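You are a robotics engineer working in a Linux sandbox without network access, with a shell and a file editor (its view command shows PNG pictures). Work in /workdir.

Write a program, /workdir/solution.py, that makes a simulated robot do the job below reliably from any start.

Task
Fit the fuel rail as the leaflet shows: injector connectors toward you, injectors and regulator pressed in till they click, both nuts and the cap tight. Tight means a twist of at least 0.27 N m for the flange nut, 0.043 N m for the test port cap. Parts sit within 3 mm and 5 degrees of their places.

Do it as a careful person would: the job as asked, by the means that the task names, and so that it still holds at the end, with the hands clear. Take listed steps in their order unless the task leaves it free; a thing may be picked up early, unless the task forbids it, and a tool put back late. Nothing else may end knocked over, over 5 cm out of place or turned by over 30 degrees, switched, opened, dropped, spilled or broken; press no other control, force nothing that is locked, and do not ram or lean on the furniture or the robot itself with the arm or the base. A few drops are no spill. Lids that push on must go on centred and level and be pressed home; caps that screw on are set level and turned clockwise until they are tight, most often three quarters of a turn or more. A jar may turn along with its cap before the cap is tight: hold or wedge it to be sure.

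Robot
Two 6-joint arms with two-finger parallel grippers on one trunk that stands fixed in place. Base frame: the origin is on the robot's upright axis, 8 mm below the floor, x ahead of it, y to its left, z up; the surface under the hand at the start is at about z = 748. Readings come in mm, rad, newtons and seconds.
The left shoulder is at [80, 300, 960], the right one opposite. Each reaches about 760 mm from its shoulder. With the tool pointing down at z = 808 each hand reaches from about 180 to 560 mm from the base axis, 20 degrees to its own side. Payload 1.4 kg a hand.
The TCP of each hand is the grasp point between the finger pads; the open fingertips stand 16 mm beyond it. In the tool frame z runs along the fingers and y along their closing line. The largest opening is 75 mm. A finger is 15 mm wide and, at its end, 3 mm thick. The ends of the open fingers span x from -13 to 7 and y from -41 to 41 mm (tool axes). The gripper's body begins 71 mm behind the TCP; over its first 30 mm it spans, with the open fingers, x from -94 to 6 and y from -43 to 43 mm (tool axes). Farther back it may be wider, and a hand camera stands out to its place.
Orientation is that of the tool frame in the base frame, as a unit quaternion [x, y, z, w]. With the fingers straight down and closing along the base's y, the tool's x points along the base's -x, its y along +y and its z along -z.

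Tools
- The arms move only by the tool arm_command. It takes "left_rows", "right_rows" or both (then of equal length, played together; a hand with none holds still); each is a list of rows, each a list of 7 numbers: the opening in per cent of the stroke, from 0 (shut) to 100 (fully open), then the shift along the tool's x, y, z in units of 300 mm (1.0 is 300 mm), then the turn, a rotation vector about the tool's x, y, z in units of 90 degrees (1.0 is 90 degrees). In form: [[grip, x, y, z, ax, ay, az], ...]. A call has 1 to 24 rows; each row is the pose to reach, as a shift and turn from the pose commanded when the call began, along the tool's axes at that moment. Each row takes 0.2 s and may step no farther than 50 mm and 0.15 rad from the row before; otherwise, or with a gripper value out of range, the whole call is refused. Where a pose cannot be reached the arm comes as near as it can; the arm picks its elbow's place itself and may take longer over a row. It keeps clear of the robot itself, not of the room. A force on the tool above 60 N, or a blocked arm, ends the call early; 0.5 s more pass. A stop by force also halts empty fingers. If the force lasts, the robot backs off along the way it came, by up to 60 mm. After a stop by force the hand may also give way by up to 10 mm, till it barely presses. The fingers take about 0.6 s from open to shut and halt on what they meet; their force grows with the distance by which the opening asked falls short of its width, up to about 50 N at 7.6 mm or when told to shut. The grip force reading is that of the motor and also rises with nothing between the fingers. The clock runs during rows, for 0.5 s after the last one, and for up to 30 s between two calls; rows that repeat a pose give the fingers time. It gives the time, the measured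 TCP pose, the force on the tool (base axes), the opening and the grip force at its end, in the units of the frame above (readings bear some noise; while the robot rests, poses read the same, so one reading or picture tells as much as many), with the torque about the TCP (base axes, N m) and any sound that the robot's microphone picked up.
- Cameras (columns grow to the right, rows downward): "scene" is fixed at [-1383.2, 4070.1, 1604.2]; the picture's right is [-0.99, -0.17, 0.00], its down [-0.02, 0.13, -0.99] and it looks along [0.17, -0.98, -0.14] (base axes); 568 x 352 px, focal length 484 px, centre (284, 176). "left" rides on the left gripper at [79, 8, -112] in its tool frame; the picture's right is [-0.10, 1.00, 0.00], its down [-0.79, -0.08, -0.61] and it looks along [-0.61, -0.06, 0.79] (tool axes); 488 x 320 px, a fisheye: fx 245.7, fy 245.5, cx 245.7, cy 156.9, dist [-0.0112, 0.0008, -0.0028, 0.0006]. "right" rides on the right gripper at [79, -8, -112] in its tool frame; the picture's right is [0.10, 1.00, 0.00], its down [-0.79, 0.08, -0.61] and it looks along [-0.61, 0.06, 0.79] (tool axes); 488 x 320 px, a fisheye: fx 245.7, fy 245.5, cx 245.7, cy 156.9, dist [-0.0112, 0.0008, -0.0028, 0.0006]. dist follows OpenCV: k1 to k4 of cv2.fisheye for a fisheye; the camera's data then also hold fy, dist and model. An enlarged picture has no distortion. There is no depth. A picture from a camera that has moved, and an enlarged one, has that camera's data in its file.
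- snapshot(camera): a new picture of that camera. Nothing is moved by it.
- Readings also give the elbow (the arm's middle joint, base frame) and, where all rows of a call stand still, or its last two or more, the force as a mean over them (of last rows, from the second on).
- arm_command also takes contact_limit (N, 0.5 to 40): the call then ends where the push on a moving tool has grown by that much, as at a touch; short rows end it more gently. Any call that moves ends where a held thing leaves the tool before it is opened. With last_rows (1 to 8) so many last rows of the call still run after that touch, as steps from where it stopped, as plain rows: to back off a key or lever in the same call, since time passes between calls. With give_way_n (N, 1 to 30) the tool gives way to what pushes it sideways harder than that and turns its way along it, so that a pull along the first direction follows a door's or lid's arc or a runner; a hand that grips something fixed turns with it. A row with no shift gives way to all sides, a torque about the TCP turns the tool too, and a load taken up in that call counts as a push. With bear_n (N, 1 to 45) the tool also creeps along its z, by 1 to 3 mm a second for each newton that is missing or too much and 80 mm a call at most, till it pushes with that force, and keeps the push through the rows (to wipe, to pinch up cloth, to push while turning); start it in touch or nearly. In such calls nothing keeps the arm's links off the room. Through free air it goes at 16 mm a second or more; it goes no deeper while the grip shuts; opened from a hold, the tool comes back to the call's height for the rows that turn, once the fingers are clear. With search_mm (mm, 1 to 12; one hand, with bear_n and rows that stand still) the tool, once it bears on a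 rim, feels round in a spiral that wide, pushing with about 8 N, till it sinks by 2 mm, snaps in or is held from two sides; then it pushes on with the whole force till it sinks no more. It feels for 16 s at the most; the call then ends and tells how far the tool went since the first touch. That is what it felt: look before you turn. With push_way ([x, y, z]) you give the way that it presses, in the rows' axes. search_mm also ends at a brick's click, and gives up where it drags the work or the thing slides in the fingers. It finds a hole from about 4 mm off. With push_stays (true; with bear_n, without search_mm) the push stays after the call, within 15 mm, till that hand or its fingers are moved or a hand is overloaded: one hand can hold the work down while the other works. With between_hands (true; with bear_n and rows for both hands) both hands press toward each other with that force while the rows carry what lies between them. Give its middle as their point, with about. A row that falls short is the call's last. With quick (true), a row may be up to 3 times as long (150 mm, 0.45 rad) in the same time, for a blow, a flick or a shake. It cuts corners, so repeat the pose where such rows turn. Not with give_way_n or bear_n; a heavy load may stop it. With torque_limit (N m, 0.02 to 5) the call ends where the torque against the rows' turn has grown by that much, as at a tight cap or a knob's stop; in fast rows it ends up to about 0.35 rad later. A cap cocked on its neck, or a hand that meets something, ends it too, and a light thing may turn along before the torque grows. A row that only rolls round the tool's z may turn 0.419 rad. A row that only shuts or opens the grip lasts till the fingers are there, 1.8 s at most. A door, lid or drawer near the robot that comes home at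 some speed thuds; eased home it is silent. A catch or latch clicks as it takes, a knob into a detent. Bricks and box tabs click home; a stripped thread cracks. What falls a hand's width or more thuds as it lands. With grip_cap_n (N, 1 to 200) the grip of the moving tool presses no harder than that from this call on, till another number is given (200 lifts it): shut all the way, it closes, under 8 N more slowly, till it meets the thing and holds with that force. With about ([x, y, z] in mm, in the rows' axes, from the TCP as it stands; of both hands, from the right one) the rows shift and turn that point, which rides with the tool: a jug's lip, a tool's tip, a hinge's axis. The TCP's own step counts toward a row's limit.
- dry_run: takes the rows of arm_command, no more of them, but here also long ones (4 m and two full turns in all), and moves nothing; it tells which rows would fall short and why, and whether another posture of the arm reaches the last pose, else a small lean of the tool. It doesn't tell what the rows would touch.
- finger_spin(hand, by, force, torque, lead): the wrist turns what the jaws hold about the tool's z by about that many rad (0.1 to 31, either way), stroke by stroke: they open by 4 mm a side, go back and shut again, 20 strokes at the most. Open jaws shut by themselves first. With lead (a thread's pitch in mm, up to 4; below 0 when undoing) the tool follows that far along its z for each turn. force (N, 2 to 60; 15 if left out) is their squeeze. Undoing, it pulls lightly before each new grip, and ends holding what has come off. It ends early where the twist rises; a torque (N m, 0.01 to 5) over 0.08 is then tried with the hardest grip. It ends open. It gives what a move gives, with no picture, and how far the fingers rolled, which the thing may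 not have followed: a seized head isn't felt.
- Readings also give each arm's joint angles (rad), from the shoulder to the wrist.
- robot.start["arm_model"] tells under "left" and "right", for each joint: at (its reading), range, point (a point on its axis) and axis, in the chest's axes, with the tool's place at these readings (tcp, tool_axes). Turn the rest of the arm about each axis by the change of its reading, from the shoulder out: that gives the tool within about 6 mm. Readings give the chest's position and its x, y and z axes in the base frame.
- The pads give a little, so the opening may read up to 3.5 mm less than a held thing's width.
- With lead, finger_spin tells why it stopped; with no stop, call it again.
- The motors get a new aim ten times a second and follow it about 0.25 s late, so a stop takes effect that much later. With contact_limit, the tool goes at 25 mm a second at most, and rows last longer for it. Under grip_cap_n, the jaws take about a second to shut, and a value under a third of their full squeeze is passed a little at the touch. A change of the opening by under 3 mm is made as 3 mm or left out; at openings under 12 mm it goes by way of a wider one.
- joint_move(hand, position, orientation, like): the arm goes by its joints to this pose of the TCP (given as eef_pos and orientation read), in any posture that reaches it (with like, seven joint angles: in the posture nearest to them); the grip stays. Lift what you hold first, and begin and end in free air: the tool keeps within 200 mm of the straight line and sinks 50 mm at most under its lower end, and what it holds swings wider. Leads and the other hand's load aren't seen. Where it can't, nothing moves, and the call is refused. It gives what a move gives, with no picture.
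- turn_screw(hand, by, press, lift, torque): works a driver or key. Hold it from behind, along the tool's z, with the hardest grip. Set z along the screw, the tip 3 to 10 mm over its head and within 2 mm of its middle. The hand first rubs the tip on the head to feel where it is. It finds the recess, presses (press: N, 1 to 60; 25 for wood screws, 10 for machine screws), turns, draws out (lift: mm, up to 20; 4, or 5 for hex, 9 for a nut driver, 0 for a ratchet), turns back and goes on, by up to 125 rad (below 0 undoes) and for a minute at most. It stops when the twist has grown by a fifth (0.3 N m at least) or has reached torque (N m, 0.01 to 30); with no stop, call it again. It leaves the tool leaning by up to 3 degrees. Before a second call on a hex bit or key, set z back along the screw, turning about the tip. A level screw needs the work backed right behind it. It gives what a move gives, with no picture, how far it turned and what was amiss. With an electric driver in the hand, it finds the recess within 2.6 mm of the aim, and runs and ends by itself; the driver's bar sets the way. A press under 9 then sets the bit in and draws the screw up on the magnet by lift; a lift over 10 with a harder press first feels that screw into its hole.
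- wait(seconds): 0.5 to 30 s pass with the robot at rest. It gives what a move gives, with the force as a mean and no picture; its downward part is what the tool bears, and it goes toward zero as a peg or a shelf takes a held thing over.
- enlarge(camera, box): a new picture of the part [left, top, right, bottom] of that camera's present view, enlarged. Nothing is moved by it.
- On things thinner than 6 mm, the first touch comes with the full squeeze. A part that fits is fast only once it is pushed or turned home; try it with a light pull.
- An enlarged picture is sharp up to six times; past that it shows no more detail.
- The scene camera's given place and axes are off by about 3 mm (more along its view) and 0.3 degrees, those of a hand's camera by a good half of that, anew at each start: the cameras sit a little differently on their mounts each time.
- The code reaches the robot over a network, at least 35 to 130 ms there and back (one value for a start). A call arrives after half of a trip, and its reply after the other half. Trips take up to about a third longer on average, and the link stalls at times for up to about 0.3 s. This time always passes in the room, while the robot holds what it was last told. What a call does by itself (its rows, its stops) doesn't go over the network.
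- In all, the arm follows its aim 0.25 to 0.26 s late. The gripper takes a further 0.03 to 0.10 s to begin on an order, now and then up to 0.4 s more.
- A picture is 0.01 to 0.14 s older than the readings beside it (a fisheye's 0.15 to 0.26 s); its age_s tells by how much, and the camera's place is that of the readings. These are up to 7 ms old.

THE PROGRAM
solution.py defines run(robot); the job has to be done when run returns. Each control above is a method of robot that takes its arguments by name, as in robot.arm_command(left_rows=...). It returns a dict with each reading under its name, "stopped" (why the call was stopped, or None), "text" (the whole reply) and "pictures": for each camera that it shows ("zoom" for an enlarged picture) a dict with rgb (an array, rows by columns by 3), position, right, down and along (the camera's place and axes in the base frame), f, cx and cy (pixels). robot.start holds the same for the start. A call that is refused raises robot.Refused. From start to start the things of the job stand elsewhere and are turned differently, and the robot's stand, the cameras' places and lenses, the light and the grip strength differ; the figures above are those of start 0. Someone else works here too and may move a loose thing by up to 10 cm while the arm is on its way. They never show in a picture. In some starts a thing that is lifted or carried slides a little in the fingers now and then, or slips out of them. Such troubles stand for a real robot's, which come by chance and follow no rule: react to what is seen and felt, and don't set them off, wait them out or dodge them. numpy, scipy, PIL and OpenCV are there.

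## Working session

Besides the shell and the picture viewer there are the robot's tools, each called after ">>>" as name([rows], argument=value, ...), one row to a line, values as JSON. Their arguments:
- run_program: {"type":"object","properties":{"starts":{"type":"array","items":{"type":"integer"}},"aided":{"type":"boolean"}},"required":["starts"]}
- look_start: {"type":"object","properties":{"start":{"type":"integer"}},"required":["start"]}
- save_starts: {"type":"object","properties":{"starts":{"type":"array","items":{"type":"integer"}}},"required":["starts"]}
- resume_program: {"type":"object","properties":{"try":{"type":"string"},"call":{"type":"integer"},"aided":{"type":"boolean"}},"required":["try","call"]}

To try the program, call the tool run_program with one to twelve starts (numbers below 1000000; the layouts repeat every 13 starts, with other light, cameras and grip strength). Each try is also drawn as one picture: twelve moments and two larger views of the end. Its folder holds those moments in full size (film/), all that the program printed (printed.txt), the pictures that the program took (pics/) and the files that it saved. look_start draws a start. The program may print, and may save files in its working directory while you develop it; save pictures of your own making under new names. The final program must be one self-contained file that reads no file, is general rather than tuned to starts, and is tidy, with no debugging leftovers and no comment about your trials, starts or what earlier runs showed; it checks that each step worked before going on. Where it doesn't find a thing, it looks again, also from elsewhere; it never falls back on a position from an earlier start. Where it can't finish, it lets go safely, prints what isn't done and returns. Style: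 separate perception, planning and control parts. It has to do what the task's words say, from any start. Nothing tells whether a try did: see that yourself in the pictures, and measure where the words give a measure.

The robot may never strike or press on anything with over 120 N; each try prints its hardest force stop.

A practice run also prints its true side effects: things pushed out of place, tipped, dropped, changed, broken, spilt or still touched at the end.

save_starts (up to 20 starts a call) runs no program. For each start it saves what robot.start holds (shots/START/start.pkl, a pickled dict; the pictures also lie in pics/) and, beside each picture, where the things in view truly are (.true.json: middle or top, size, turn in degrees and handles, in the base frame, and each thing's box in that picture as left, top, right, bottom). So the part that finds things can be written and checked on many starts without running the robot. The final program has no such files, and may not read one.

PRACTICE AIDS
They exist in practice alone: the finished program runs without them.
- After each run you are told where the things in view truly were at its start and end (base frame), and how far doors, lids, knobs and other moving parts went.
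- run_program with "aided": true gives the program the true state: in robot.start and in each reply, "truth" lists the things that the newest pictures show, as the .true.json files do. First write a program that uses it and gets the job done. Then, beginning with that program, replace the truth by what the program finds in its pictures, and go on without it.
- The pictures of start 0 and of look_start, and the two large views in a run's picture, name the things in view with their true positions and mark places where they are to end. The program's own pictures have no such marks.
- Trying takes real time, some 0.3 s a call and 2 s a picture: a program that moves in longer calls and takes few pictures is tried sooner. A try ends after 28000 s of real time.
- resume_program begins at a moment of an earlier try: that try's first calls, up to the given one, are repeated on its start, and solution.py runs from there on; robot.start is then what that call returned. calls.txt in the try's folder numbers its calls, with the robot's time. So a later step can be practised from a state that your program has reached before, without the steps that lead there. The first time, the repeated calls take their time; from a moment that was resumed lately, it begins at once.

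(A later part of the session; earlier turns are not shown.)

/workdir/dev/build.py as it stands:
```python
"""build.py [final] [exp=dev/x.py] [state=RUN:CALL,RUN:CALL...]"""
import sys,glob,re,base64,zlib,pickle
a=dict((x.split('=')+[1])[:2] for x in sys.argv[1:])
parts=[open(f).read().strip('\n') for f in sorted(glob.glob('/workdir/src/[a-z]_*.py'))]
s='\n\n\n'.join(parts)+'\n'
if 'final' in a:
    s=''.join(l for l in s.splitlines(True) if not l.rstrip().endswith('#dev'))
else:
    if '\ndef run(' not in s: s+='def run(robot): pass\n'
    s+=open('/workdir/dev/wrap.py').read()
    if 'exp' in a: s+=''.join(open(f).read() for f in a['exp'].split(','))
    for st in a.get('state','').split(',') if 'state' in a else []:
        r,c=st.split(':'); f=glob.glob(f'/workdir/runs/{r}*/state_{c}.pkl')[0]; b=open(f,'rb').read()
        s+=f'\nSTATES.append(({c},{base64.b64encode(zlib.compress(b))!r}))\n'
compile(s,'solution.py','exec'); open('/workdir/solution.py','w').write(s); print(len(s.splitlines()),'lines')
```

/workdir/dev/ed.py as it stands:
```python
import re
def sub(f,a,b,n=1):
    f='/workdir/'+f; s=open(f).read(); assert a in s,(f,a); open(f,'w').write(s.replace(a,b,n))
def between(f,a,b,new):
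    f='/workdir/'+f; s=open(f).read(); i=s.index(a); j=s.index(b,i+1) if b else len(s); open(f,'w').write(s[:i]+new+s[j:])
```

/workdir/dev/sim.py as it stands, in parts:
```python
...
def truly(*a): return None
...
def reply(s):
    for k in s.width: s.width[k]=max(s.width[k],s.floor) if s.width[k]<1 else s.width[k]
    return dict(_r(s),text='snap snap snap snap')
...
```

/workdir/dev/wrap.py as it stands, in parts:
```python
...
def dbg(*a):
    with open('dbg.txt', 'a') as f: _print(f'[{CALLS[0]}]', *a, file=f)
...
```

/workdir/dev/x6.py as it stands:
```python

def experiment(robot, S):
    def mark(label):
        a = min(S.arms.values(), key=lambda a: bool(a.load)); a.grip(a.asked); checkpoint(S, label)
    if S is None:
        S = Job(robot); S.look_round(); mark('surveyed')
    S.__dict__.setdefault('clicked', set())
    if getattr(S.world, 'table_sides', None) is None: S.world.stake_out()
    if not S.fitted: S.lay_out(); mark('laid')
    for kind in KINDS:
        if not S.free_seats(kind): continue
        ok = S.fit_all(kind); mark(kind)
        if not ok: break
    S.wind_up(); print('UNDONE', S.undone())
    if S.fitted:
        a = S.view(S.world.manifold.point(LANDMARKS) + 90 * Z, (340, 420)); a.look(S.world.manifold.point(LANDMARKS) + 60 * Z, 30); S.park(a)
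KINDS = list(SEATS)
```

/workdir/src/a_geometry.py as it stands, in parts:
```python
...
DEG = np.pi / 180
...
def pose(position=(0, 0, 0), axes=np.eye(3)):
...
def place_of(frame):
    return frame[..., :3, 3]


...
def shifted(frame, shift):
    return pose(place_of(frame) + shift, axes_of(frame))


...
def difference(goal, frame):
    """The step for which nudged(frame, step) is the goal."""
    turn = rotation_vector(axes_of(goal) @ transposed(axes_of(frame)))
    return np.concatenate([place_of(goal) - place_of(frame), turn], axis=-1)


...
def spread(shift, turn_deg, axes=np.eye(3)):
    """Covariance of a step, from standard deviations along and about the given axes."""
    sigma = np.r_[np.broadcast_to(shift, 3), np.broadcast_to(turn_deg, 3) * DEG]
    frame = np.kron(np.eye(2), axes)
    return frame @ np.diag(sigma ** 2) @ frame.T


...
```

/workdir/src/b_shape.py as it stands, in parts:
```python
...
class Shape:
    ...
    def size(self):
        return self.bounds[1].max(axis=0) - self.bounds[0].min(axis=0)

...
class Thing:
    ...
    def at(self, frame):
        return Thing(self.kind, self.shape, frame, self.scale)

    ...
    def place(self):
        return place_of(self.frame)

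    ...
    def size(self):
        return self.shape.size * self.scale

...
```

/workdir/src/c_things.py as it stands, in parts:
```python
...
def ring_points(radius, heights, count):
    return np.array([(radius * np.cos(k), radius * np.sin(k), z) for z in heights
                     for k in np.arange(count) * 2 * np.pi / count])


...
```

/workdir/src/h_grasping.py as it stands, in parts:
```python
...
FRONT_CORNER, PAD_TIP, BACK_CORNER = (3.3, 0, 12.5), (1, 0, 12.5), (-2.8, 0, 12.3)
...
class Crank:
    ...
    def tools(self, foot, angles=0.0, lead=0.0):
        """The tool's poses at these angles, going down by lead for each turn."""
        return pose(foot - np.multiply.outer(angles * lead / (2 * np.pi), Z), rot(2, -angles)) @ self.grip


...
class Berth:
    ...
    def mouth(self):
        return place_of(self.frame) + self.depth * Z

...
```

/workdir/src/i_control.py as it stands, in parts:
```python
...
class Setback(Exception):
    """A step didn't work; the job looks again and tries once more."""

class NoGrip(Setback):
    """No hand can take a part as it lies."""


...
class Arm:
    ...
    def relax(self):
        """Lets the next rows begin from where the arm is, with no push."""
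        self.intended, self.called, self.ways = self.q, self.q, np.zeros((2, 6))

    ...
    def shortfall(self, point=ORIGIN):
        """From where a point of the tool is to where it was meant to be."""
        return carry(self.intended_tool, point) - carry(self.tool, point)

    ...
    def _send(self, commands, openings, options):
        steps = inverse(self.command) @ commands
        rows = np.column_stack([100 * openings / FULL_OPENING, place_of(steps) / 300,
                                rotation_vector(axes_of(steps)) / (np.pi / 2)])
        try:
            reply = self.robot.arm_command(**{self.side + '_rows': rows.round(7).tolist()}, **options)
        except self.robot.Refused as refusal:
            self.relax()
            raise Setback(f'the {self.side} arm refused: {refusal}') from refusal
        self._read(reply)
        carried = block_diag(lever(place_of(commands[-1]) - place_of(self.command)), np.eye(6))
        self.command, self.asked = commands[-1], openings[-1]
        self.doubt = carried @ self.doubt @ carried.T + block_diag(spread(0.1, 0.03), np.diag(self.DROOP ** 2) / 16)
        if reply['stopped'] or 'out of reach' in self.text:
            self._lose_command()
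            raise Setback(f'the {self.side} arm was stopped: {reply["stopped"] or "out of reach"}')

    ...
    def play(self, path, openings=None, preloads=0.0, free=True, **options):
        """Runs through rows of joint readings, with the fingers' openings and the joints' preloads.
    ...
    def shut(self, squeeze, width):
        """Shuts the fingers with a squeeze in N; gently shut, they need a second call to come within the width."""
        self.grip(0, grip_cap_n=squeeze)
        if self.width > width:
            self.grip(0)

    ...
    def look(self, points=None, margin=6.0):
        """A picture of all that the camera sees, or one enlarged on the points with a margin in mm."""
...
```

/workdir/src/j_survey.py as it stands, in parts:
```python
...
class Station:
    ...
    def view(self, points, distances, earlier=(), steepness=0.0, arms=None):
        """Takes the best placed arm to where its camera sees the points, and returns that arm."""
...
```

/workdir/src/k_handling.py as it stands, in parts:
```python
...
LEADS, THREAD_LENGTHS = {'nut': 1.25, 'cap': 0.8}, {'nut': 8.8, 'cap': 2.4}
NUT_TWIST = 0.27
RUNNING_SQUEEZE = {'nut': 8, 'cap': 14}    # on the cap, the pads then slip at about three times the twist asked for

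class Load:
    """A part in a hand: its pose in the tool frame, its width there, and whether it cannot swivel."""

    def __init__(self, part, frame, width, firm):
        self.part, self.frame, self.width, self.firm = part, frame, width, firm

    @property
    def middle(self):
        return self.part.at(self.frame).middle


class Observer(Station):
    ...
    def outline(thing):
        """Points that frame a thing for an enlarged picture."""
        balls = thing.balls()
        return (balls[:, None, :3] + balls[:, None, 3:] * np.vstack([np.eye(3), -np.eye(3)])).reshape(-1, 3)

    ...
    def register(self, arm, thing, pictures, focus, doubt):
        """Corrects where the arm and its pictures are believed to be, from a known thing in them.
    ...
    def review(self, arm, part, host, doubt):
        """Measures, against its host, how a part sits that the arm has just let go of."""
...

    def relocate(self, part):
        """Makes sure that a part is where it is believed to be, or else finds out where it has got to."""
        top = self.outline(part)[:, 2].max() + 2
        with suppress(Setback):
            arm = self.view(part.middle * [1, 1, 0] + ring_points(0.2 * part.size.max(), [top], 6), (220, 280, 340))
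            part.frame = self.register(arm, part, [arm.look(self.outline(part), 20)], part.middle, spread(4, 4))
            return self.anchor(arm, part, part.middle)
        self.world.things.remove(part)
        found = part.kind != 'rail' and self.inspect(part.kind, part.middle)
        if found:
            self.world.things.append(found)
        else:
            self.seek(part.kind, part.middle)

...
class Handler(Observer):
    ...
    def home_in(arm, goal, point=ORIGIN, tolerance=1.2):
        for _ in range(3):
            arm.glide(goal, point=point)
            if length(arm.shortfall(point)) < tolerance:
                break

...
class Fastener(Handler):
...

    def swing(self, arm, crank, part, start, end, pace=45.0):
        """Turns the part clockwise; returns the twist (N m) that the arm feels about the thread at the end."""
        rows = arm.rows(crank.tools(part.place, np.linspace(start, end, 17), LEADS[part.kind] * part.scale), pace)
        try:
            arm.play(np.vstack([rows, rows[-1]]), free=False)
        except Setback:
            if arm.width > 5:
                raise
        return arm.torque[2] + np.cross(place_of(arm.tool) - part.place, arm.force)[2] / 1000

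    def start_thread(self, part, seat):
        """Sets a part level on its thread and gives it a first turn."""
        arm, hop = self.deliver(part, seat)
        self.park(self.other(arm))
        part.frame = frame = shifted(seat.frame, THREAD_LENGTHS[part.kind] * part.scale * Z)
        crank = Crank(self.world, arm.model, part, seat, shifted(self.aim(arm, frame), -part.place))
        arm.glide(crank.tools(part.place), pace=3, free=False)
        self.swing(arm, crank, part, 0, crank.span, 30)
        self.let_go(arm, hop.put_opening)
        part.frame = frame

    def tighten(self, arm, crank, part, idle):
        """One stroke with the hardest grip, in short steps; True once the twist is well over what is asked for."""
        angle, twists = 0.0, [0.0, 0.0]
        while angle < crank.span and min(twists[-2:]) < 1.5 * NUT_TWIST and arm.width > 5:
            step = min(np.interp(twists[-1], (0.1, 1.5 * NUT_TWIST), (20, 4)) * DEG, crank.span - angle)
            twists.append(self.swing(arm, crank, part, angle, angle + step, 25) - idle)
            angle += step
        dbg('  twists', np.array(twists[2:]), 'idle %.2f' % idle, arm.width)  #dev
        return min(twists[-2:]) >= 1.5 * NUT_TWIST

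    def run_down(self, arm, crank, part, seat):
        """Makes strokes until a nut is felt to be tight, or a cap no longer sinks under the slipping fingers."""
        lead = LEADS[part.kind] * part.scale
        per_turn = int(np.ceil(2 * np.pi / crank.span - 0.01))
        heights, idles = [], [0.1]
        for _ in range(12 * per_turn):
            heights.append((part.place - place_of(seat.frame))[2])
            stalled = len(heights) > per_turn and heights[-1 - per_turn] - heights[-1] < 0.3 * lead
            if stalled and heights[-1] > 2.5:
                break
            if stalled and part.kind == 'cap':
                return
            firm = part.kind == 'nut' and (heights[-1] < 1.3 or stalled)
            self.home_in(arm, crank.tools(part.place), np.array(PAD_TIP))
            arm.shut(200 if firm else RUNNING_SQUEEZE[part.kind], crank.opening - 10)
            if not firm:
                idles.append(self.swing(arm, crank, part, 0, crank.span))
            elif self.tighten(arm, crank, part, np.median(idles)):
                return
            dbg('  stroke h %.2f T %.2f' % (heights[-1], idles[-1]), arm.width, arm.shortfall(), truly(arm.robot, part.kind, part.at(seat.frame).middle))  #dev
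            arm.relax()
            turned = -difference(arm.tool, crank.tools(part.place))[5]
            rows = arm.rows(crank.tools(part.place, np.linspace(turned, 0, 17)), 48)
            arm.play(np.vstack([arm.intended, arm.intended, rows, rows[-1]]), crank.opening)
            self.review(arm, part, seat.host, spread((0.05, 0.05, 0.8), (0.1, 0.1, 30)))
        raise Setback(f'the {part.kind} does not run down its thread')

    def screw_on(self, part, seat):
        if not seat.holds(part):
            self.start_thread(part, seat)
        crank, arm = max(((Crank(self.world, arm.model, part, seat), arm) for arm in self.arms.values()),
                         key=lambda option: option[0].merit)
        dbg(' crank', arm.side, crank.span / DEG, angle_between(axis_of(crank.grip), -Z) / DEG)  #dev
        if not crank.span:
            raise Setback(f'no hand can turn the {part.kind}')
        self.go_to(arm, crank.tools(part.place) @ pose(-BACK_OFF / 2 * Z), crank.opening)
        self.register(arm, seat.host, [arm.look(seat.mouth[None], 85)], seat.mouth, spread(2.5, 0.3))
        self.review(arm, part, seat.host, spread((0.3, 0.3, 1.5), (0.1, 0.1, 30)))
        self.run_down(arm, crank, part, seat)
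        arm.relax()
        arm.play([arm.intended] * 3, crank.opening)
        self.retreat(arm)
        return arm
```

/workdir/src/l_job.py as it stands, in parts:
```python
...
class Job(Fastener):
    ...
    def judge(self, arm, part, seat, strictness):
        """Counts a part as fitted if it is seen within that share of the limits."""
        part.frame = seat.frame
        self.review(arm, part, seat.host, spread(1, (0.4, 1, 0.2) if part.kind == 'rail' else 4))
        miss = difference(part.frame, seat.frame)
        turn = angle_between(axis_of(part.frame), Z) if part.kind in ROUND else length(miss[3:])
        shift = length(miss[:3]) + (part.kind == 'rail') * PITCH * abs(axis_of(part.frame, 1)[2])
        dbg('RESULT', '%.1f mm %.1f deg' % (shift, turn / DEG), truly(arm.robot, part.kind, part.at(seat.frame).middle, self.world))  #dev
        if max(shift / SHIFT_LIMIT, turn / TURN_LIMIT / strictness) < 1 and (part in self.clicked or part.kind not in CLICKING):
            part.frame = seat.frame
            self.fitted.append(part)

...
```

```bash
cd /workdir && cat > /tmp/e1.py <<'EOF'
exec(open('/workdir/dev/ed.py').read())
f='src/k_handling.py'
between(f,"NUT_TWIST = 0.27","\n\nclass Load","""TWISTS = {'nut': 1.5 * 0.27, 'cap': 2 * 0.043}
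CRANK_SQUEEZES = {'nut': (8, 200), 'cap': (14, 20)}    # to run down and to tighten
""")
between(f,"    def swing(self, arm, crank","    def start_thread",'''    def swing(self, arm, crank, part, start, end, pace=45.0):
        """Turns the part clockwise; returns the twist (N m) that the arm feels about the thread at the end."""
        rows = arm.rows(crank.tools(part.place, np.linspace(start, end, 17), LEADS[part.kind] * part.scale), pace)
        with suppress(LostGrip):
            arm.play(np.vstack([rows, rows[-1]]), free=False)
        return arm.torque[2] + np.cross(place_of(arm.tool) - part.place, arm.force)[2] / 1000

''')
between(f,"    def tighten(self","    def screw_on",'''    def tighten(self, arm, crank, part, idle):
        """One stroke in short steps; True once the twist is well over what is asked for."""
        angle, twists, enough = 0.0, [0.0, 0.0], TWISTS[part.kind]
        while angle < crank.span and min(twists[-2:]) < enough and arm.width > 5:
            step = min(np.interp(twists[-1], (0.1, 0.4), (20, 4)) * DEG, crank.span - angle)
            twists.append(self.swing(arm, crank, part, angle, angle + step, 25) - idle)
            angle += step
        dbg('  twists', np.array(twists[2:]), 'idle %.2f' % idle, arm.width)  #dev
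        return min(twists[-2:]) >= enough

    def swing_back(self, arm, crank, part, seat):
        """Opens and returns for the next stroke; the part's height is measured or, where it is hidden, reckoned."""
        arm.relax()
        turned = -difference(arm.tool, crank.tools(part.place))[5]
        rows = arm.rows(crank.tools(part.place, np.linspace(turned, 0, 17)), 48)
        arm.play(np.vstack([arm.intended, arm.intended, rows, rows[-1]]), crank.opening)
        sunk = min(turned / (2 * np.pi) * LEADS[part.kind] * part.scale, (part.place - place_of(seat.frame))[2])
        part.frame = shifted(part.frame, -sunk * Z)
        with suppress(Setback):
            self.review(arm, part, seat.host, spread((0.05, 0.05, 0.8), (0.1, 0.1, 30)))

    def run_down(self, arm, crank, part, seat):
        """Makes strokes until the part is felt to be tight, or the pads have long slipped on a cap that is down."""
        lead = LEADS[part.kind] * part.scale
        per_turn = int(np.ceil(2 * np.pi / crank.span - 0.01))
        heights, idles, stalls = [], [0.1], 0
        for _ in range(12 * per_turn):
            heights.append((part.place - place_of(seat.frame))[2])
            stalls = (stalls + 1) * (len(heights) > per_turn and heights[-1 - per_turn] - heights[-1] < 0.3 * lead)
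            if stalls > per_turn and part.kind == 'cap' and heights[-1] < 1.5:
                return
            if stalls > per_turn and heights[-1] > 1.5:
                break
            firm = stalls > 0 or part.kind == 'nut' and heights[-1] < 1.3
            self.home_in(arm, crank.tools(part.place), np.array(PAD_TIP))
            arm.shut(CRANK_SQUEEZES[part.kind][int(firm)], crank.opening - 10)
            if not firm:
                idles.append(self.swing(arm, crank, part, 0, crank.span))
            elif self.tighten(arm, crank, part, np.percentile(idles, 40)):
                return
            dbg('  stroke h %.2f T %.2f' % (heights[-1], idles[-1]), arm.width, arm.shortfall(), truly(arm.robot, part.kind, part.at(seat.frame).middle))  #dev
            self.swing_back(arm, crank, part, seat)
        raise Setback(f'the {part.kind} does not run down its thread')

''')
between(f,"    def relocate(self, part):","            part.frame = self.register(arm, part, [arm.look(self.outline(part), 20)]",'''    def view_part(self, part):
        top = self.outline(part)[:, 2].max() + 2
        return self.view(part.middle * [1, 1, 0] + ring_points(0.2 * part.size.max(), [top], 6), (220, 280, 340))

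    def register_host(self, arm, berth):
        self.register(arm, berth.host, [arm.look(berth.mouth[None], 85)], berth.mouth, spread(2.5, 0.3))

    def relocate(self, part):
        """Makes sure that a part is where it is believed to be, or else finds out where it has got to."""
        with suppress(Setback):
            arm = self.view_part(part)
''')
sub(f,"        self.register(arm, seat.host, [arm.look(seat.mouth[None], 85)], seat.mouth, spread(2.5, 0.3))\n        self.review(arm, part, seat.host, spread((0.3, 0.3, 1.5), (0.1, 0.1, 30)))\n",
"        self.register_host(arm, seat)\n        part.frame = pose(np.r_[seat.mouth[:2], part.place[2]])\n        with suppress(Setback):\n            self.review(arm, part, seat.host, spread((0.3, 0.3, 1.5), (0.1, 0.1, 30)))\n")
f='src/i_control.py'
sub(f,'''class NoGrip(Setback):''','''class LostGrip(Setback):
    """What the fingers held has left them."""


class NoGrip(Setback):''')
sub(f,'''            raise Setback(f'the {self.side} arm was stopped: {reply["stopped"] or "out of reach"}')''',
'''            why = reply['stopped'] or 'out of reach'
            raise (LostGrip if 'left the tool' in why else Setback)(f'the {self.side} arm was stopped: {why}')''')
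f='src/l_job.py'
sub(f,'''        part.frame = seat.frame
        self.review(arm, part, seat.host, spread(1, (0.4, 1, 0.2) if part.kind == 'rail' else 4))
''','''        part.frame, doubt = seat.frame, spread(1, {'rail': (0.4, 1, 0.2), 'nut': (1, 1, 30)}.get(part.kind, 4))
        try:
            self.review(arm, part, seat.host, doubt)
        except Setback:
            arm = self.view_part(part)
            self.register_host(arm, seat)
            self.review(arm, part, seat.host, doubt)
''')
EOF
python3 /tmp/e1.py && cat src/c_things.py
```

```text
# The things at size factor 1.  Each stands on its origin with z up; x points away from the robot
# and y to its left when the thing is fitted.

ORIGIN = np.zeros(3)
PITCH = 91.0
BOSS_Y = PITCH * np.array([1.5, 0.5, -0.5, -1.5])
BOSS_TOP, SEAL_FLOOR = 71.1, 66.1
STUD_X, STUD_Y, POST_TOP, STUD_TOP = 45.2, (PITCH, -PITCH), 110.9, 154.5
PLATE = ((-65.6, -202.2, 0), (130.7, 202.2, 6))
SEAL_HEIGHT, SPACER_HEIGHT, NUT_HEIGHT, CAP_HEIGHT = 10.9, 27.2, 9.0, 17.0
NOZZLE, INJECTOR_HEIGHT, SPIGOT = 19.3, 78.9, 11.9
BAR_SIDE, BAR_LOW, BAR_TOP, TAB_LOW, TAB_TOP = 10.75, 14.9, 34.2, 16.0, 19.2
PORT_Y, PORT_FOOT, PORT_TOP = 160.6, 39.7, 48.7
SOCKET_Y, SOCKET_TOP = -160.9, 47.0
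BLOCK_PITCH, BLOCK_HALF = 64.2, (133.7, 69.5)
SEAL_BLOCK_TOP, PARTS_BLOCK_TOP, STAND_TOP = 28.6, 21.3, 36.5
SEAL_SPOTS = [(BLOCK_PITCH * k, 37.3, SEAL_BLOCK_TOP) for k in (-1.5, -0.5, 0.5, 1.5)]
INJECTOR_HOLES = [(BLOCK_PITCH * k, -26.8, SEAL_BLOCK_TOP) for k in (-1.5, -0.5, 0.5, 1.5)]
SPACER_SPOTS = [(BLOCK_PITCH * k, 34.5, PARTS_BLOCK_TOP) for k in (-1.5, -0.5)]
NUT_SPOTS = [(BLOCK_PITCH * k, -34.5, PARTS_BLOCK_TOP) for k in (-1.5, -0.5)]
CAP_SPOT, REGULATOR_HOLE = (37.0, -35.0, PARTS_BLOCK_TOP), (36.1, 30.6, PARTS_BLOCK_TOP)
RAIL_SEAT = POST_TOP + SPACER_HEIGHT - TAB_LOW
SEATS = {
    'seal': [(0, y, SEAL_FLOOR) for y in BOSS_Y],
    'injector': [(0, y, SEAL_FLOOR + SEAL_HEIGHT - NOZZLE) for y in BOSS_Y],
    'spacer': [(STUD_X, y, POST_TOP) for y in STUD_Y],
    'rail': [(0, 0, RAIL_SEAT)],
    'nut': [(STUD_X, y, RAIL_SEAT + TAB_TOP) for y in STUD_Y],
    'cap': [(0, PORT_Y, RAIL_SEAT + PORT_FOOT)],
    'regulator': [(0, SOCKET_Y, RAIL_SEAT + SOCKET_TOP - SPIGOT)],
}


def rectangle(low, high, z):
    return np.array([(low[0], low[1], z), (high[0], low[1], z), (high[0], high[1], z), (low[0], high[1], z)])


def manifold_shape():
    shape = Shape()
    shape.block(*PLATE)
    for z in (0, 6):
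        shape.loop(rectangle(*PLATE, z))
    for near, far in ((-38.7, -25.9), (93.1, 106.2)):
        shape.hull([(x, side * y, z) for x in (near, far) for side in (-1, 1)
                    for y, z in ((175.8, 6), (175.8, 49.7), (171.8, 57.7))])
        shape.box((near, -175.8, 0), (far, 175.8, 57.7))
        for x in (near, far):
            for z in (6, 57.7):
                shape.line((x, -166, z), (x, 166, z))
            for y in (-175.8, 175.8):
                shape.line((x, y, 16), (x, y, 47.7))
    for y in BOSS_Y:
        shape.lathe((0, y, 0), Z, [(17.5, 30, ''), (17.5, 46, '|'), (17.5, 67.5, 'o|'), (17.5, BOSS_TOP, 'o'),
                                   (13.6, BOSS_TOP, 'o'), (13, 69.1, 'o'), (13, SEAL_FLOOR, 'o'),
                                   (7, SEAL_FLOOR, 'o'), (7, 52, '')])
        shape.lathe((0, y, 30.1), X, [(21.9, -25.9, 'o|'), (21.9, 93.1, 'o')])
        shape.circle(np.array([-38.7, y, 30.1]), X, 18.3)
        shape.rod((0, y, 0), Z, 17.5, 30, BOSS_TOP)
        shape.rod((0, y, 30.1), X, 21.9, -26, 93)
    for y in STUD_Y:
        shape.lathe((STUD_X, y, 0), Z, [(14, 6, ''), (12.3, 53, '|'), (10.2, POST_TOP, 'o'), (4.1, POST_TOP, 'o|'),
                                        (4.1, STUD_TOP - 1, ''), (3.5, STUD_TOP, 'o'), (0, STUD_TOP, '')])
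        shape.block((STUD_X - 4, y - 30, 6), (STUD_X + 4, y + 30, 44))
        shape.rod((STUD_X, y, 0), Z, 13, 6, 60)
        shape.rod((STUD_X, y, 0), Z, 11, 60, POST_TOP)
        shape.rod((STUD_X, y, 0), Z, 4.1, POST_TOP, STUD_TOP)
    for y in (-PITCH, 0, PITCH):
        shape.circle(np.array([-38.7, y, 47.6]), X, 4.1)
    for x in (-52.9, 120.7):
        for y in (-191.6, 191.6):
            shape.lathe((x, y, 0), Z, [(8.5, 6, ''), (8.5, 6.8, 'o'), (5.5, 6.8, ''), (5.5, 11, ''), (0, 11, '')])
            shape.rod((x, y, 0), Z, 6.5, 6, 11)
    return shape


def ring_shape(radius, height, bore, bevel):
    shape = Shape()
    shape.lathe(ORIGIN, Z, [(bore, 1.3, 'o'), (bore + 1.3, 0, 'o'), (radius - bevel, 0, ''), (radius, bevel, 'o|'),
                            (radius, height - bevel, 'o'), (radius - bevel, height, 'o'),
                            (bore + 1.3, height, 'o'), (bore, height - 1.3, 'o'), (bore, 1.3, '')])
    shape.rod(ORIGIN, Z, radius, 0, height)
    return shape


def cap_shape():
    shape = Shape()
    shape.lathe(ORIGIN, Z, [(0, 0, ''), (7.2, 0, 'o|'), (7.2, 10.7, 'o|'), (7.2, 15.9, 'o'), (3.5, 16.7, ''),
                            (0, CAP_HEIGHT, '')])
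    shape.rod(ORIGIN, Z, 7.2, 0, CAP_HEIGHT)
    return shape


def nut_shape():
    """Its flats face along y and at every 60 degrees from there."""
    shape = Shape()
    shape.lathe(ORIGIN, Z, [(4.6, 0, ''), (9.3, 0, 'o'), (9.3, 1.6, 'o'), (7, 2.5, ''), (4.6, 2.5, '')])
    shape.circle(NUT_HEIGHT * Z, Z, 4.6)
    corners = np.array([(8.1 * np.cos(k), 8.1 * np.sin(k), 0) for k in np.arange(6) * np.pi / 3])
    shape.hull(np.vstack([corners + 1.6 * Z, corners + NUT_HEIGHT * Z]))
    shape.loop(corners + NUT_HEIGHT * Z)
    for corner in corners:
        shape.line(corner + 2.5 * Z, corner + NUT_HEIGHT * Z)
    shape.rod(ORIGIN, Z, 9.3, 0, 1.6)
    shape.rod(ORIGIN, Z, 7, 1.6, NUT_HEIGHT)
    return shape


def regulator_shape():
    shape = Shape()
    shape.lathe(ORIGIN, Z, [(0, 0, ''), (4.5, 0, 'o|'), (6.4, 3.2, '|'), (6.4, SPIGOT, 'o'), (10.6, SPIGOT, '|'),
                            (17.2, 16.2, 'o|'), (17.2, 25.8, 'o'), (19.8, 25.8, 'o|'), (19.8, 29.1, 'o'),
                            (17.1, 29.1, 'o|'), (17.1, 39.8, '|'), (13.9, 44.2, 'o'), (2.3, 44.2, '|'),
                            (2.3, 53.1, ''), (3.1, 53.1, '|'), (2.1, 57.2, 'o'), (0, 57.2, '')])
    for radius, low, high in ((6.4, 0, SPIGOT), (13, SPIGOT, 44.2), (17.2, 16, 40.5), (19.8, 25.8, 29.1),
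                              (3, 44.2, 57.2)):
        shape.rod(ORIGIN, Z, radius, low, high)
    return shape


def injector_shape():
    """Its connector points along -x."""
    shape = Shape()
    shape.lathe(ORIGIN, Z, [(0, 0, ''), (4.2, 0, 'o|'), (6.4, 4.4, '|'), (6.4, NOZZLE, 'o'), (9.5, NOZZLE, 'o'),
                            (11.2, 20.9, 'o|'), (11.2, 36.4, 'o|'), (11.2, 54.8, '|'), (8.5, 58.9, 'o'),
                            (5.9, 58.9, 'o|'), (5.9, 69.5, 'o|'), (7.8, 71.6, '|'), (5.9, 75.4, 'o|'),
                            (4.9, INJECTOR_HEIGHT, 'o'), (0, INJECTOR_HEIGHT, '')])
    shape.block((-28.5, -8.5, 40.9), (-5, 8.5, 54.7))
    end = np.array([(-28.5, y, z) for y, z in ((-8.5, 40.9), (8.5, 40.9), (8.5, 54.7), (-8.5, 54.7))])
    shape.loop(end)
    for corner in end:
        shape.line(corner, corner + 19 * X)
    for radius, low, high in ((6.4, 0, NOZZLE), (11.2, 20, 56), (5.9, 56, INJECTOR_HEIGHT), (7.8, 70.5, 73.5)):
        shape.rod(ORIGIN, Z, radius, low, high)
    return shape


def ring_points(radius, heights, count):
    return np.array([(radius * np.cos(k), radius * np.sin(k), z) for z in heights
                     for k in np.arange(count) * 2 * np.pi / count])


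INJECTOR_GREEN = np.vstack([ring_points(8.5, (39, 46, 53), 6),
                            [(x, y, z) for x in (-16, -25) for y in (-6, 6) for z in (43, 52)]])
INJECTOR_DARK, INJECTOR_RED = ring_points(8.5, (24, 31), 5), ring_points(6.5, (72.5,), 6)
INJECTOR_CORE = np.array([(0, 0, 42), (0, 0, 52), (-12, 0, 48), (-22, 0, 48)], float)


def rail_shape():
    shape = Shape()

    def section(y, inset=0.0):
        side, low, top, bevel = BAR_SIDE - inset, BAR_LOW + inset, BAR_TOP - inset, 3.2 - inset
        return np.array([(sign * x, y, z) for sign in (-1, 1) for x, z in
                         ((side - bevel, low), (side, low + bevel), (side, top - bevel), (side - bevel, top))])

    shape.hull(np.vstack([section(-177), section(177), section(-180.3, 3), section(180.3, 3)]))
    for x, z in ((0, 3.2), (3.2, 0)):
        shape.box((x - BAR_SIDE, -180.3, BAR_LOW + z), (BAR_SIDE - x, 180.3, BAR_TOP - z))
    for a, b in zip(section(-176), section(176)):
        shape.line(a, b)
    for y in (-180.3, 180.3):
        shape.loop(np.array([(-7.6, y, 18), (-7.6, y, 31), (7.6, y, 31), (7.6, y, 18)]))
    for y in BOSS_Y:
        shape.lathe((0, y, 0), Z, [(0, 0, ''), (11.8, 0, 'o|'), (11.8, 15.5, 'o'), (7, 15.5, '')])
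        shape.rod((0, y, 0), Z, 11.8, 0, 15.5)
    shape.lathe((0, SOCKET_Y, 0), Z, [(10.5, BAR_TOP, 'o|'), (10.5, SOCKET_TOP, 'o'), (8.3, SOCKET_TOP, 'o'),
                                      (7.3, SOCKET_TOP - 1, 'o'), (7.3, BAR_TOP, '')])
    shape.rod((0, SOCKET_Y, 0), Z, 10.5, BAR_TOP, SOCKET_TOP)
    shape.lathe((0, PORT_Y, 0), Z, [(6.7, BAR_TOP, '|'), (6.7, PORT_FOOT, ''), (4.05, PORT_FOOT, 'o|'),
                                    (4.05, PORT_TOP, 'o'), (0, PORT_TOP + 0.5, '')])
    shape.rod((0, PORT_Y, 0), Z, 7, BAR_TOP, PORT_FOOT)
    shape.rod((0, PORT_Y, 0), Z, 4.05, PORT_FOOT, PORT_TOP)
    shape.lathe((0, 180.3, 24.5), Y, [(8, 0, ''), (8, 5, ''), (4.3, 5, '|'), (4.3, 17.5, ''), (5.3, 17.5, '|'),
                                      (3.6, 23.5, 'o'), (0, 23.5, '')])
    shape.rod((0, 180.3, 24.5), Y, 6, 0, 23.5)
    for y in STUD_Y:
        tip = [(STUD_X + 12.7 * np.cos(k), y + 12.7 * np.sin(k), TAB_TOP) for k in np.linspace(-80, 80, 9) * DEG]
        outline = np.array([(BAR_SIDE, y - 17.2, TAB_TOP), *tip, (BAR_SIDE, y + 17.2, TAB_TOP)])
        for a, b in zip(outline, outline[1:]):
            shape.line(a, b)
        shape.hull(np.vstack([outline, outline - (TAB_TOP - TAB_LOW) * Z]))
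        shape.circle(np.array([STUD_X, y, TAB_TOP]), Z, 5.4)
        shape.box((BAR_SIDE, y - 14.5, TAB_LOW), (STUD_X + 11, y + 14.5, TAB_TOP))
    return shape


def block_shape(half, top, holes, bore=6.7):
    shape = Shape()
    low, high = (-half[0], -half[1], 0), (*half, top)
    shape.block(low, high)
    for z in (0, top):
        shape.loop(rectangle(low, high, z))
    for corner in rectangle(low, high, 0):
        shape.line(corner, corner + top * Z)
    for hole in holes:
        shape.circle(np.array(hole), Z, bore)
    return shape


def driver_shape():
    """The nut driver in its stand."""
    shape = block_shape((53.5, 34), STAND_TOP, [(0, 0, STAND_TOP)], bore=10)
    shape.lathe(ORIGIN, Z, [(4, STAND_TOP, '|'), (4, 72, ''), (11, 72, '|'), (14.5, 77, '|'), (14.5, 143, '|'),
                            (11, 148, 'o'), (0, 148, '')])
    shape.rod(ORIGIN, Z, 19, STAND_TOP, 152)
    return shape


def leaflet_shape():
    """The leaflet on its tent-shaped stand, with the origin in the middle of its front foot."""
    shape = Shape()
    lean, slope, half = 20 * DEG, 305.0, 227.0
    ridge = slope * np.array([np.sin(lean), 0, np.cos(lean)])
    shape.hull([corner + side * half * Y for corner in (ORIGIN, ridge, 2 * ridge[0] * X) for side in (-1, 1)])
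    shape.loop(np.array([half * Y, half * Y + ridge, ridge - half * Y, -half * Y]))
    shape.box((0, -half, 0), (90, half, slope), pose(axes=rot(1, lean)))
    return shape


def unknown_shape():
    """The space round the manifold in which things may stand that haven't been seen yet."""
    shape = Shape()
    shape.box((-420, -900, 0), (500, 900, 160))
    shape.box((200, -330, 0), (500, 330, 320))
    return shape


SHAPES = {
    'manifold': manifold_shape(),
    'seal': ring_shape(11.9, SEAL_HEIGHT, 7.05, 1.1),
    'injector': injector_shape(),
    'spacer': ring_shape(9.5, SPACER_HEIGHT, 4.75, 0.5),
    'rail': rail_shape(),
    'nut': nut_shape(),
    'cap': cap_shape(),
    'regulator': regulator_shape(),
    'seal block': block_shape(BLOCK_HALF, SEAL_BLOCK_TOP, INJECTOR_HOLES),
    'parts block': block_shape(BLOCK_HALF, PARTS_BLOCK_TOP, [REGULATOR_HOLE]),
    'driver': driver_shape(),
    'leaflet': leaflet_shape(),
    'unknown': unknown_shape(),
}


def make(kind, frame, scale):
    return Thing(kind, SHAPES[kind], frame, scale)


# The hand, in the tool frame.  Finger rows: z, x of the back edge, thickness.

FINGER = np.array([(16, -4, 2.8), (-11, -32, 7.7), (-36, -58, 18.3), (-46, -76, 22.5), (-51, -92, 24.7),
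                   (-64, -92, 24.7)])
FINGER_FRONT, FULL_OPENING = 6.0, 75.0


@lru_cache(maxsize=128)
def hand_shape(opening):
    """What the hand hides from the cameras, with a millimetre to spare."""
    shape = Shape()
    for side in (-1, 1):
        for rows in (FINGER[:2], FINGER[1:]):
            shape.hull([(x, side * (opening / 2 + y), z + (z > 0)) for z, back, thickness in rows
                        for x in (back - 1, FINGER_FRONT + 1) for y in (-1, thickness + 1)])
    shape.block((-95, -66, -250), (8, 66, -57))
    shape.box((-50, -opening / 2 - 15, -57), (8, opening / 2 + 15, 16))
    return shape


def finger_edges(opening):
    """The edges that the fingers show to their own camera."""
    shape = Shape()
    for side in (-1, 1):
        for ends in (((6, 2.77, 16), (5.8, 7.71, -11.05)), ((5.8, 7.71, -11.05), (5.5, 24.68, -51.11)),
                     ((-3.5, -0.49, 16), (-35, 1.32, -14)), ((5, 0.1, 16), (-2.5, 0.1, 16))):
            shape.line(*[(x, side * (opening / 2 + y), z) for x, y, z in ends])
    return shape


def finger_balls():
    """Rows of centre and radius for the finger on the +y side of a shut hand."""
    rows = []
    for z in (14.5, 11.5, 8, 4, -1, -7, -14, -22, -31, -42, -55):
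        back, thickness = (np.interp(-z, -FINGER[:, 0], FINGER[:, k]) for k in (1, 2))
        radius = thickness / 2
        first, last = FINGER_FRONT - radius, back + radius
        for x in np.linspace(first, last, int(np.ceil((first - last) / max(5, 1.7 * radius))) + 1):
            rows.append((x, radius, z, radius * (1 if z > -10 else 1.15)))
    return np.array(rows)


FINGER_BALLS = finger_balls()
BODY_BALLS = np.array([(x, y, -82, 25) for x in (-74, -44, -14) for y in (-23, 23)]
                      + [(-44, 0, z, 38) for z in (-118, -148, -178)]
                      + [(-80, 0, -105, 24), (8, 0, -127, 15), (32, 0, -127, 15), (56, 0, -127, 15),
                         (86, 0, -121, 24)])


def hand_balls(opening):
    """The bulk of the hand for one opening or an array of them."""
    half = np.asarray(opening, float)[..., None, None] / 2 * [0, 1, 0, 0]
    finger = FINGER_BALLS + half
    return np.concatenate([finger, finger * [1, -1, 1, 1], BODY_BALLS + 0 * half], axis=-2)
```

```bash
cd /workdir && cat dev/sim.py && python3 dev/build.py exp=dev/x6.py && (time K=nut,cap,regulator V=1 python3 dev/sim.py 048_start29:569) 2>&1 | grep -v "see \|  at \|sight" | tail -30
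```

```text
"""planning-level dry run: sim.py N... (worlds) or RUN:CALL ; K=kinds, V=1 verbose"""
exec(open('/workdir/dev/vt.py').read())
exec(open('/workdir/dev/fake.py').read())
V=os.environ.get('V'); OUT=[]
def dbg(*a):
    if V: print(*a)
    if a[0] in('SETBACK','  no view') and (t:='!'+' '.join(map(str,a[1:]))) not in OUT: OUT.append(t)
    if a[0]=='FETCH': OUT.append('F:%s%s'%(a[1][:3],a[2].astype(int)))
    if a[0]=='  snatch' and not OUT[-1:]==['sn']: OUT.append('%s/%d'%(a[2],a[3])); OUT.append('sn')
    if a[0]==' crank' and a[2]<100: OUT.append('span%d'%a[2])
    if a[0]==' plan' and 4<float(a[2])<99: OUT.append(a[2]+':'+a[3].split(' ')[0])
def note(*a,**k): pass
def truly(*a): return None
def measure(thing,*a,**k): return Fit(thing,None,1.,100)
_g=Handler.grasp
def grasp(s,part,hop):
    s.arms[hop.side].robot.floor=hop.width-1.5; return _g(s,part,hop)
Handler.grasp=grasp
_r=Fake.reply
def reply(s):
    for k in s.width: s.width[k]=max(s.width[k],s.floor) if s.width[k]<1 else s.width[k]
    return dict(_r(s),text='snap snap snap snap')
Fake.reply=reply; Fake.floor=0
_rv=Observer.review
def review(s,arm,part,host,doubt):
    _rv(s,arm,part,host,doubt)
    if part.kind in THREADED: part.frame=shifted(part.frame,-Z*min(3,part.place[2]-s.world.manifold.point(SEATS[part.kind])[0,2]))
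Observer.review=review
_t=Fastener.tighten
Fastener.tighten=lambda s,a,c,p,i:_t(s,a,c,p,-1)
Station.seek=lambda *a:[]
Station.inspect=lambda s,kind,spot:None
def study(n):
    S=Run(n.split(':')[0]).state(int(n.split(':')[1])) if ':' in n else loads(open(f'/workdir/dev/w{n}.pkl','rb').read())
    S.__class__=Job; S.__dict__.setdefault('fitted',[]); S.clicked=set(); W=S.world; t=time.time()
    for a in S.arms.values():
        a.__dict__.pop('preload',0); a.load=None; a.model.local=ORIGIN; a.reading=a.q=S.parking(a); a.column=None; a._lose_command(); a.PLAY=np.zeros(6); a.width=a.asked=75.
    F=Fake(S.arms)
    if ':' not in n:
        for p in W.of_kind('injector','regulator'): p.frame=W.rested(p).frame
    W.stake_out()
    if 'lay' in os.environ.get('K','lay'): S.lay_out()
    for kind in SEATS:
        if kind in os.environ.get('K',kind): S.fit_all(kind)
        if OUT: print(n,kind,' '.join(OUT)); OUT.clear()
        for a in S.arms.values():
            if a.load: a.load=None; a.reading=a.q=S.parking(a); a.column=None; a._lose_command(); F.cmd[a.side]=a.command
        seats=S.free_seats(kind); W.things=[p for p in W.things if p.kind!=kind or p in S.fitted]
        for seat in seats: p=make(kind,seat.frame,W.scale); W.things.append(p); S.fitted.append(p)
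    print(n,'%.0fs'%(time.time()-t),F.calls,'calls')
for n in sys.argv[1:]:
    if ':' in n or os.path.exists(f'/workdir/dev/w{n}.pkl'): study(n)
3339 lines
  stroke h 1.79 T 0.00 11.520000000000001 [-0. -0. -0.] None
  twists [1. 1.] idle -1.00 11.520000000000001
RESULT 0.0 mm 0.0 deg None
 plan nut 1.21 R(14/0>15/0)
  room 3.1 0.7280857261047091 [ 0.  0. -0.]
  gripped 11.520000000000001 13.0 [ 0. -0. -0.] [0. 0. 0.]
 crank right 119.99999999999999 15.000000000000018
  stroke h 5.18 T 0.00 11.520000000000001 [ 0. -0.  0.] None
  stroke h 1.79 T 0.00 11.520000000000001 [ 0. -0. -0.] None
  twists [1. 1.] idle -1.00 11.520000000000001
RESULT 0.0 mm 0.0 deg None
 plan cap 1.48 R(39/0>40/0)
  room 7.2 0.8933315010961926 [ 0.  0. -0.]
  gripped 11.892000000000001 13.4 [-0. -0. -0.] [0. 0. 0.]
 crank left 119.99999999999999 19.999999999999993
  stroke h 0.00 T 0.00 11.892000000000001 [ 0.  0. -0.] None
  stroke h 0.00 T 0.00 11.892000000000001 [0. 0. 0.] None
  stroke h 0.00 T 0.00 11.892000000000001 [0. 0. 0.] None
  twists [1. 1.] idle -1.00 11.892000000000001
RESULT 0.0 mm 0.0 deg None
 plan regulator 1.17 Rw34@0,35(9/0>9/0)
  room 9.0 0.9189410384124325 [0. 0. 0.]
  gripped 30.306000000000004 31.8 [-0.  0.  0.] [0. 0. 0.]
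  lowered [0.08 0.01 0.13] [0. 0. 0.]
RESULT 0.0 mm 0.0 deg None
048_start29:569 5s 115 calls

real	0m5.285s
user	0m7.141s
sys	0m0.084s
```

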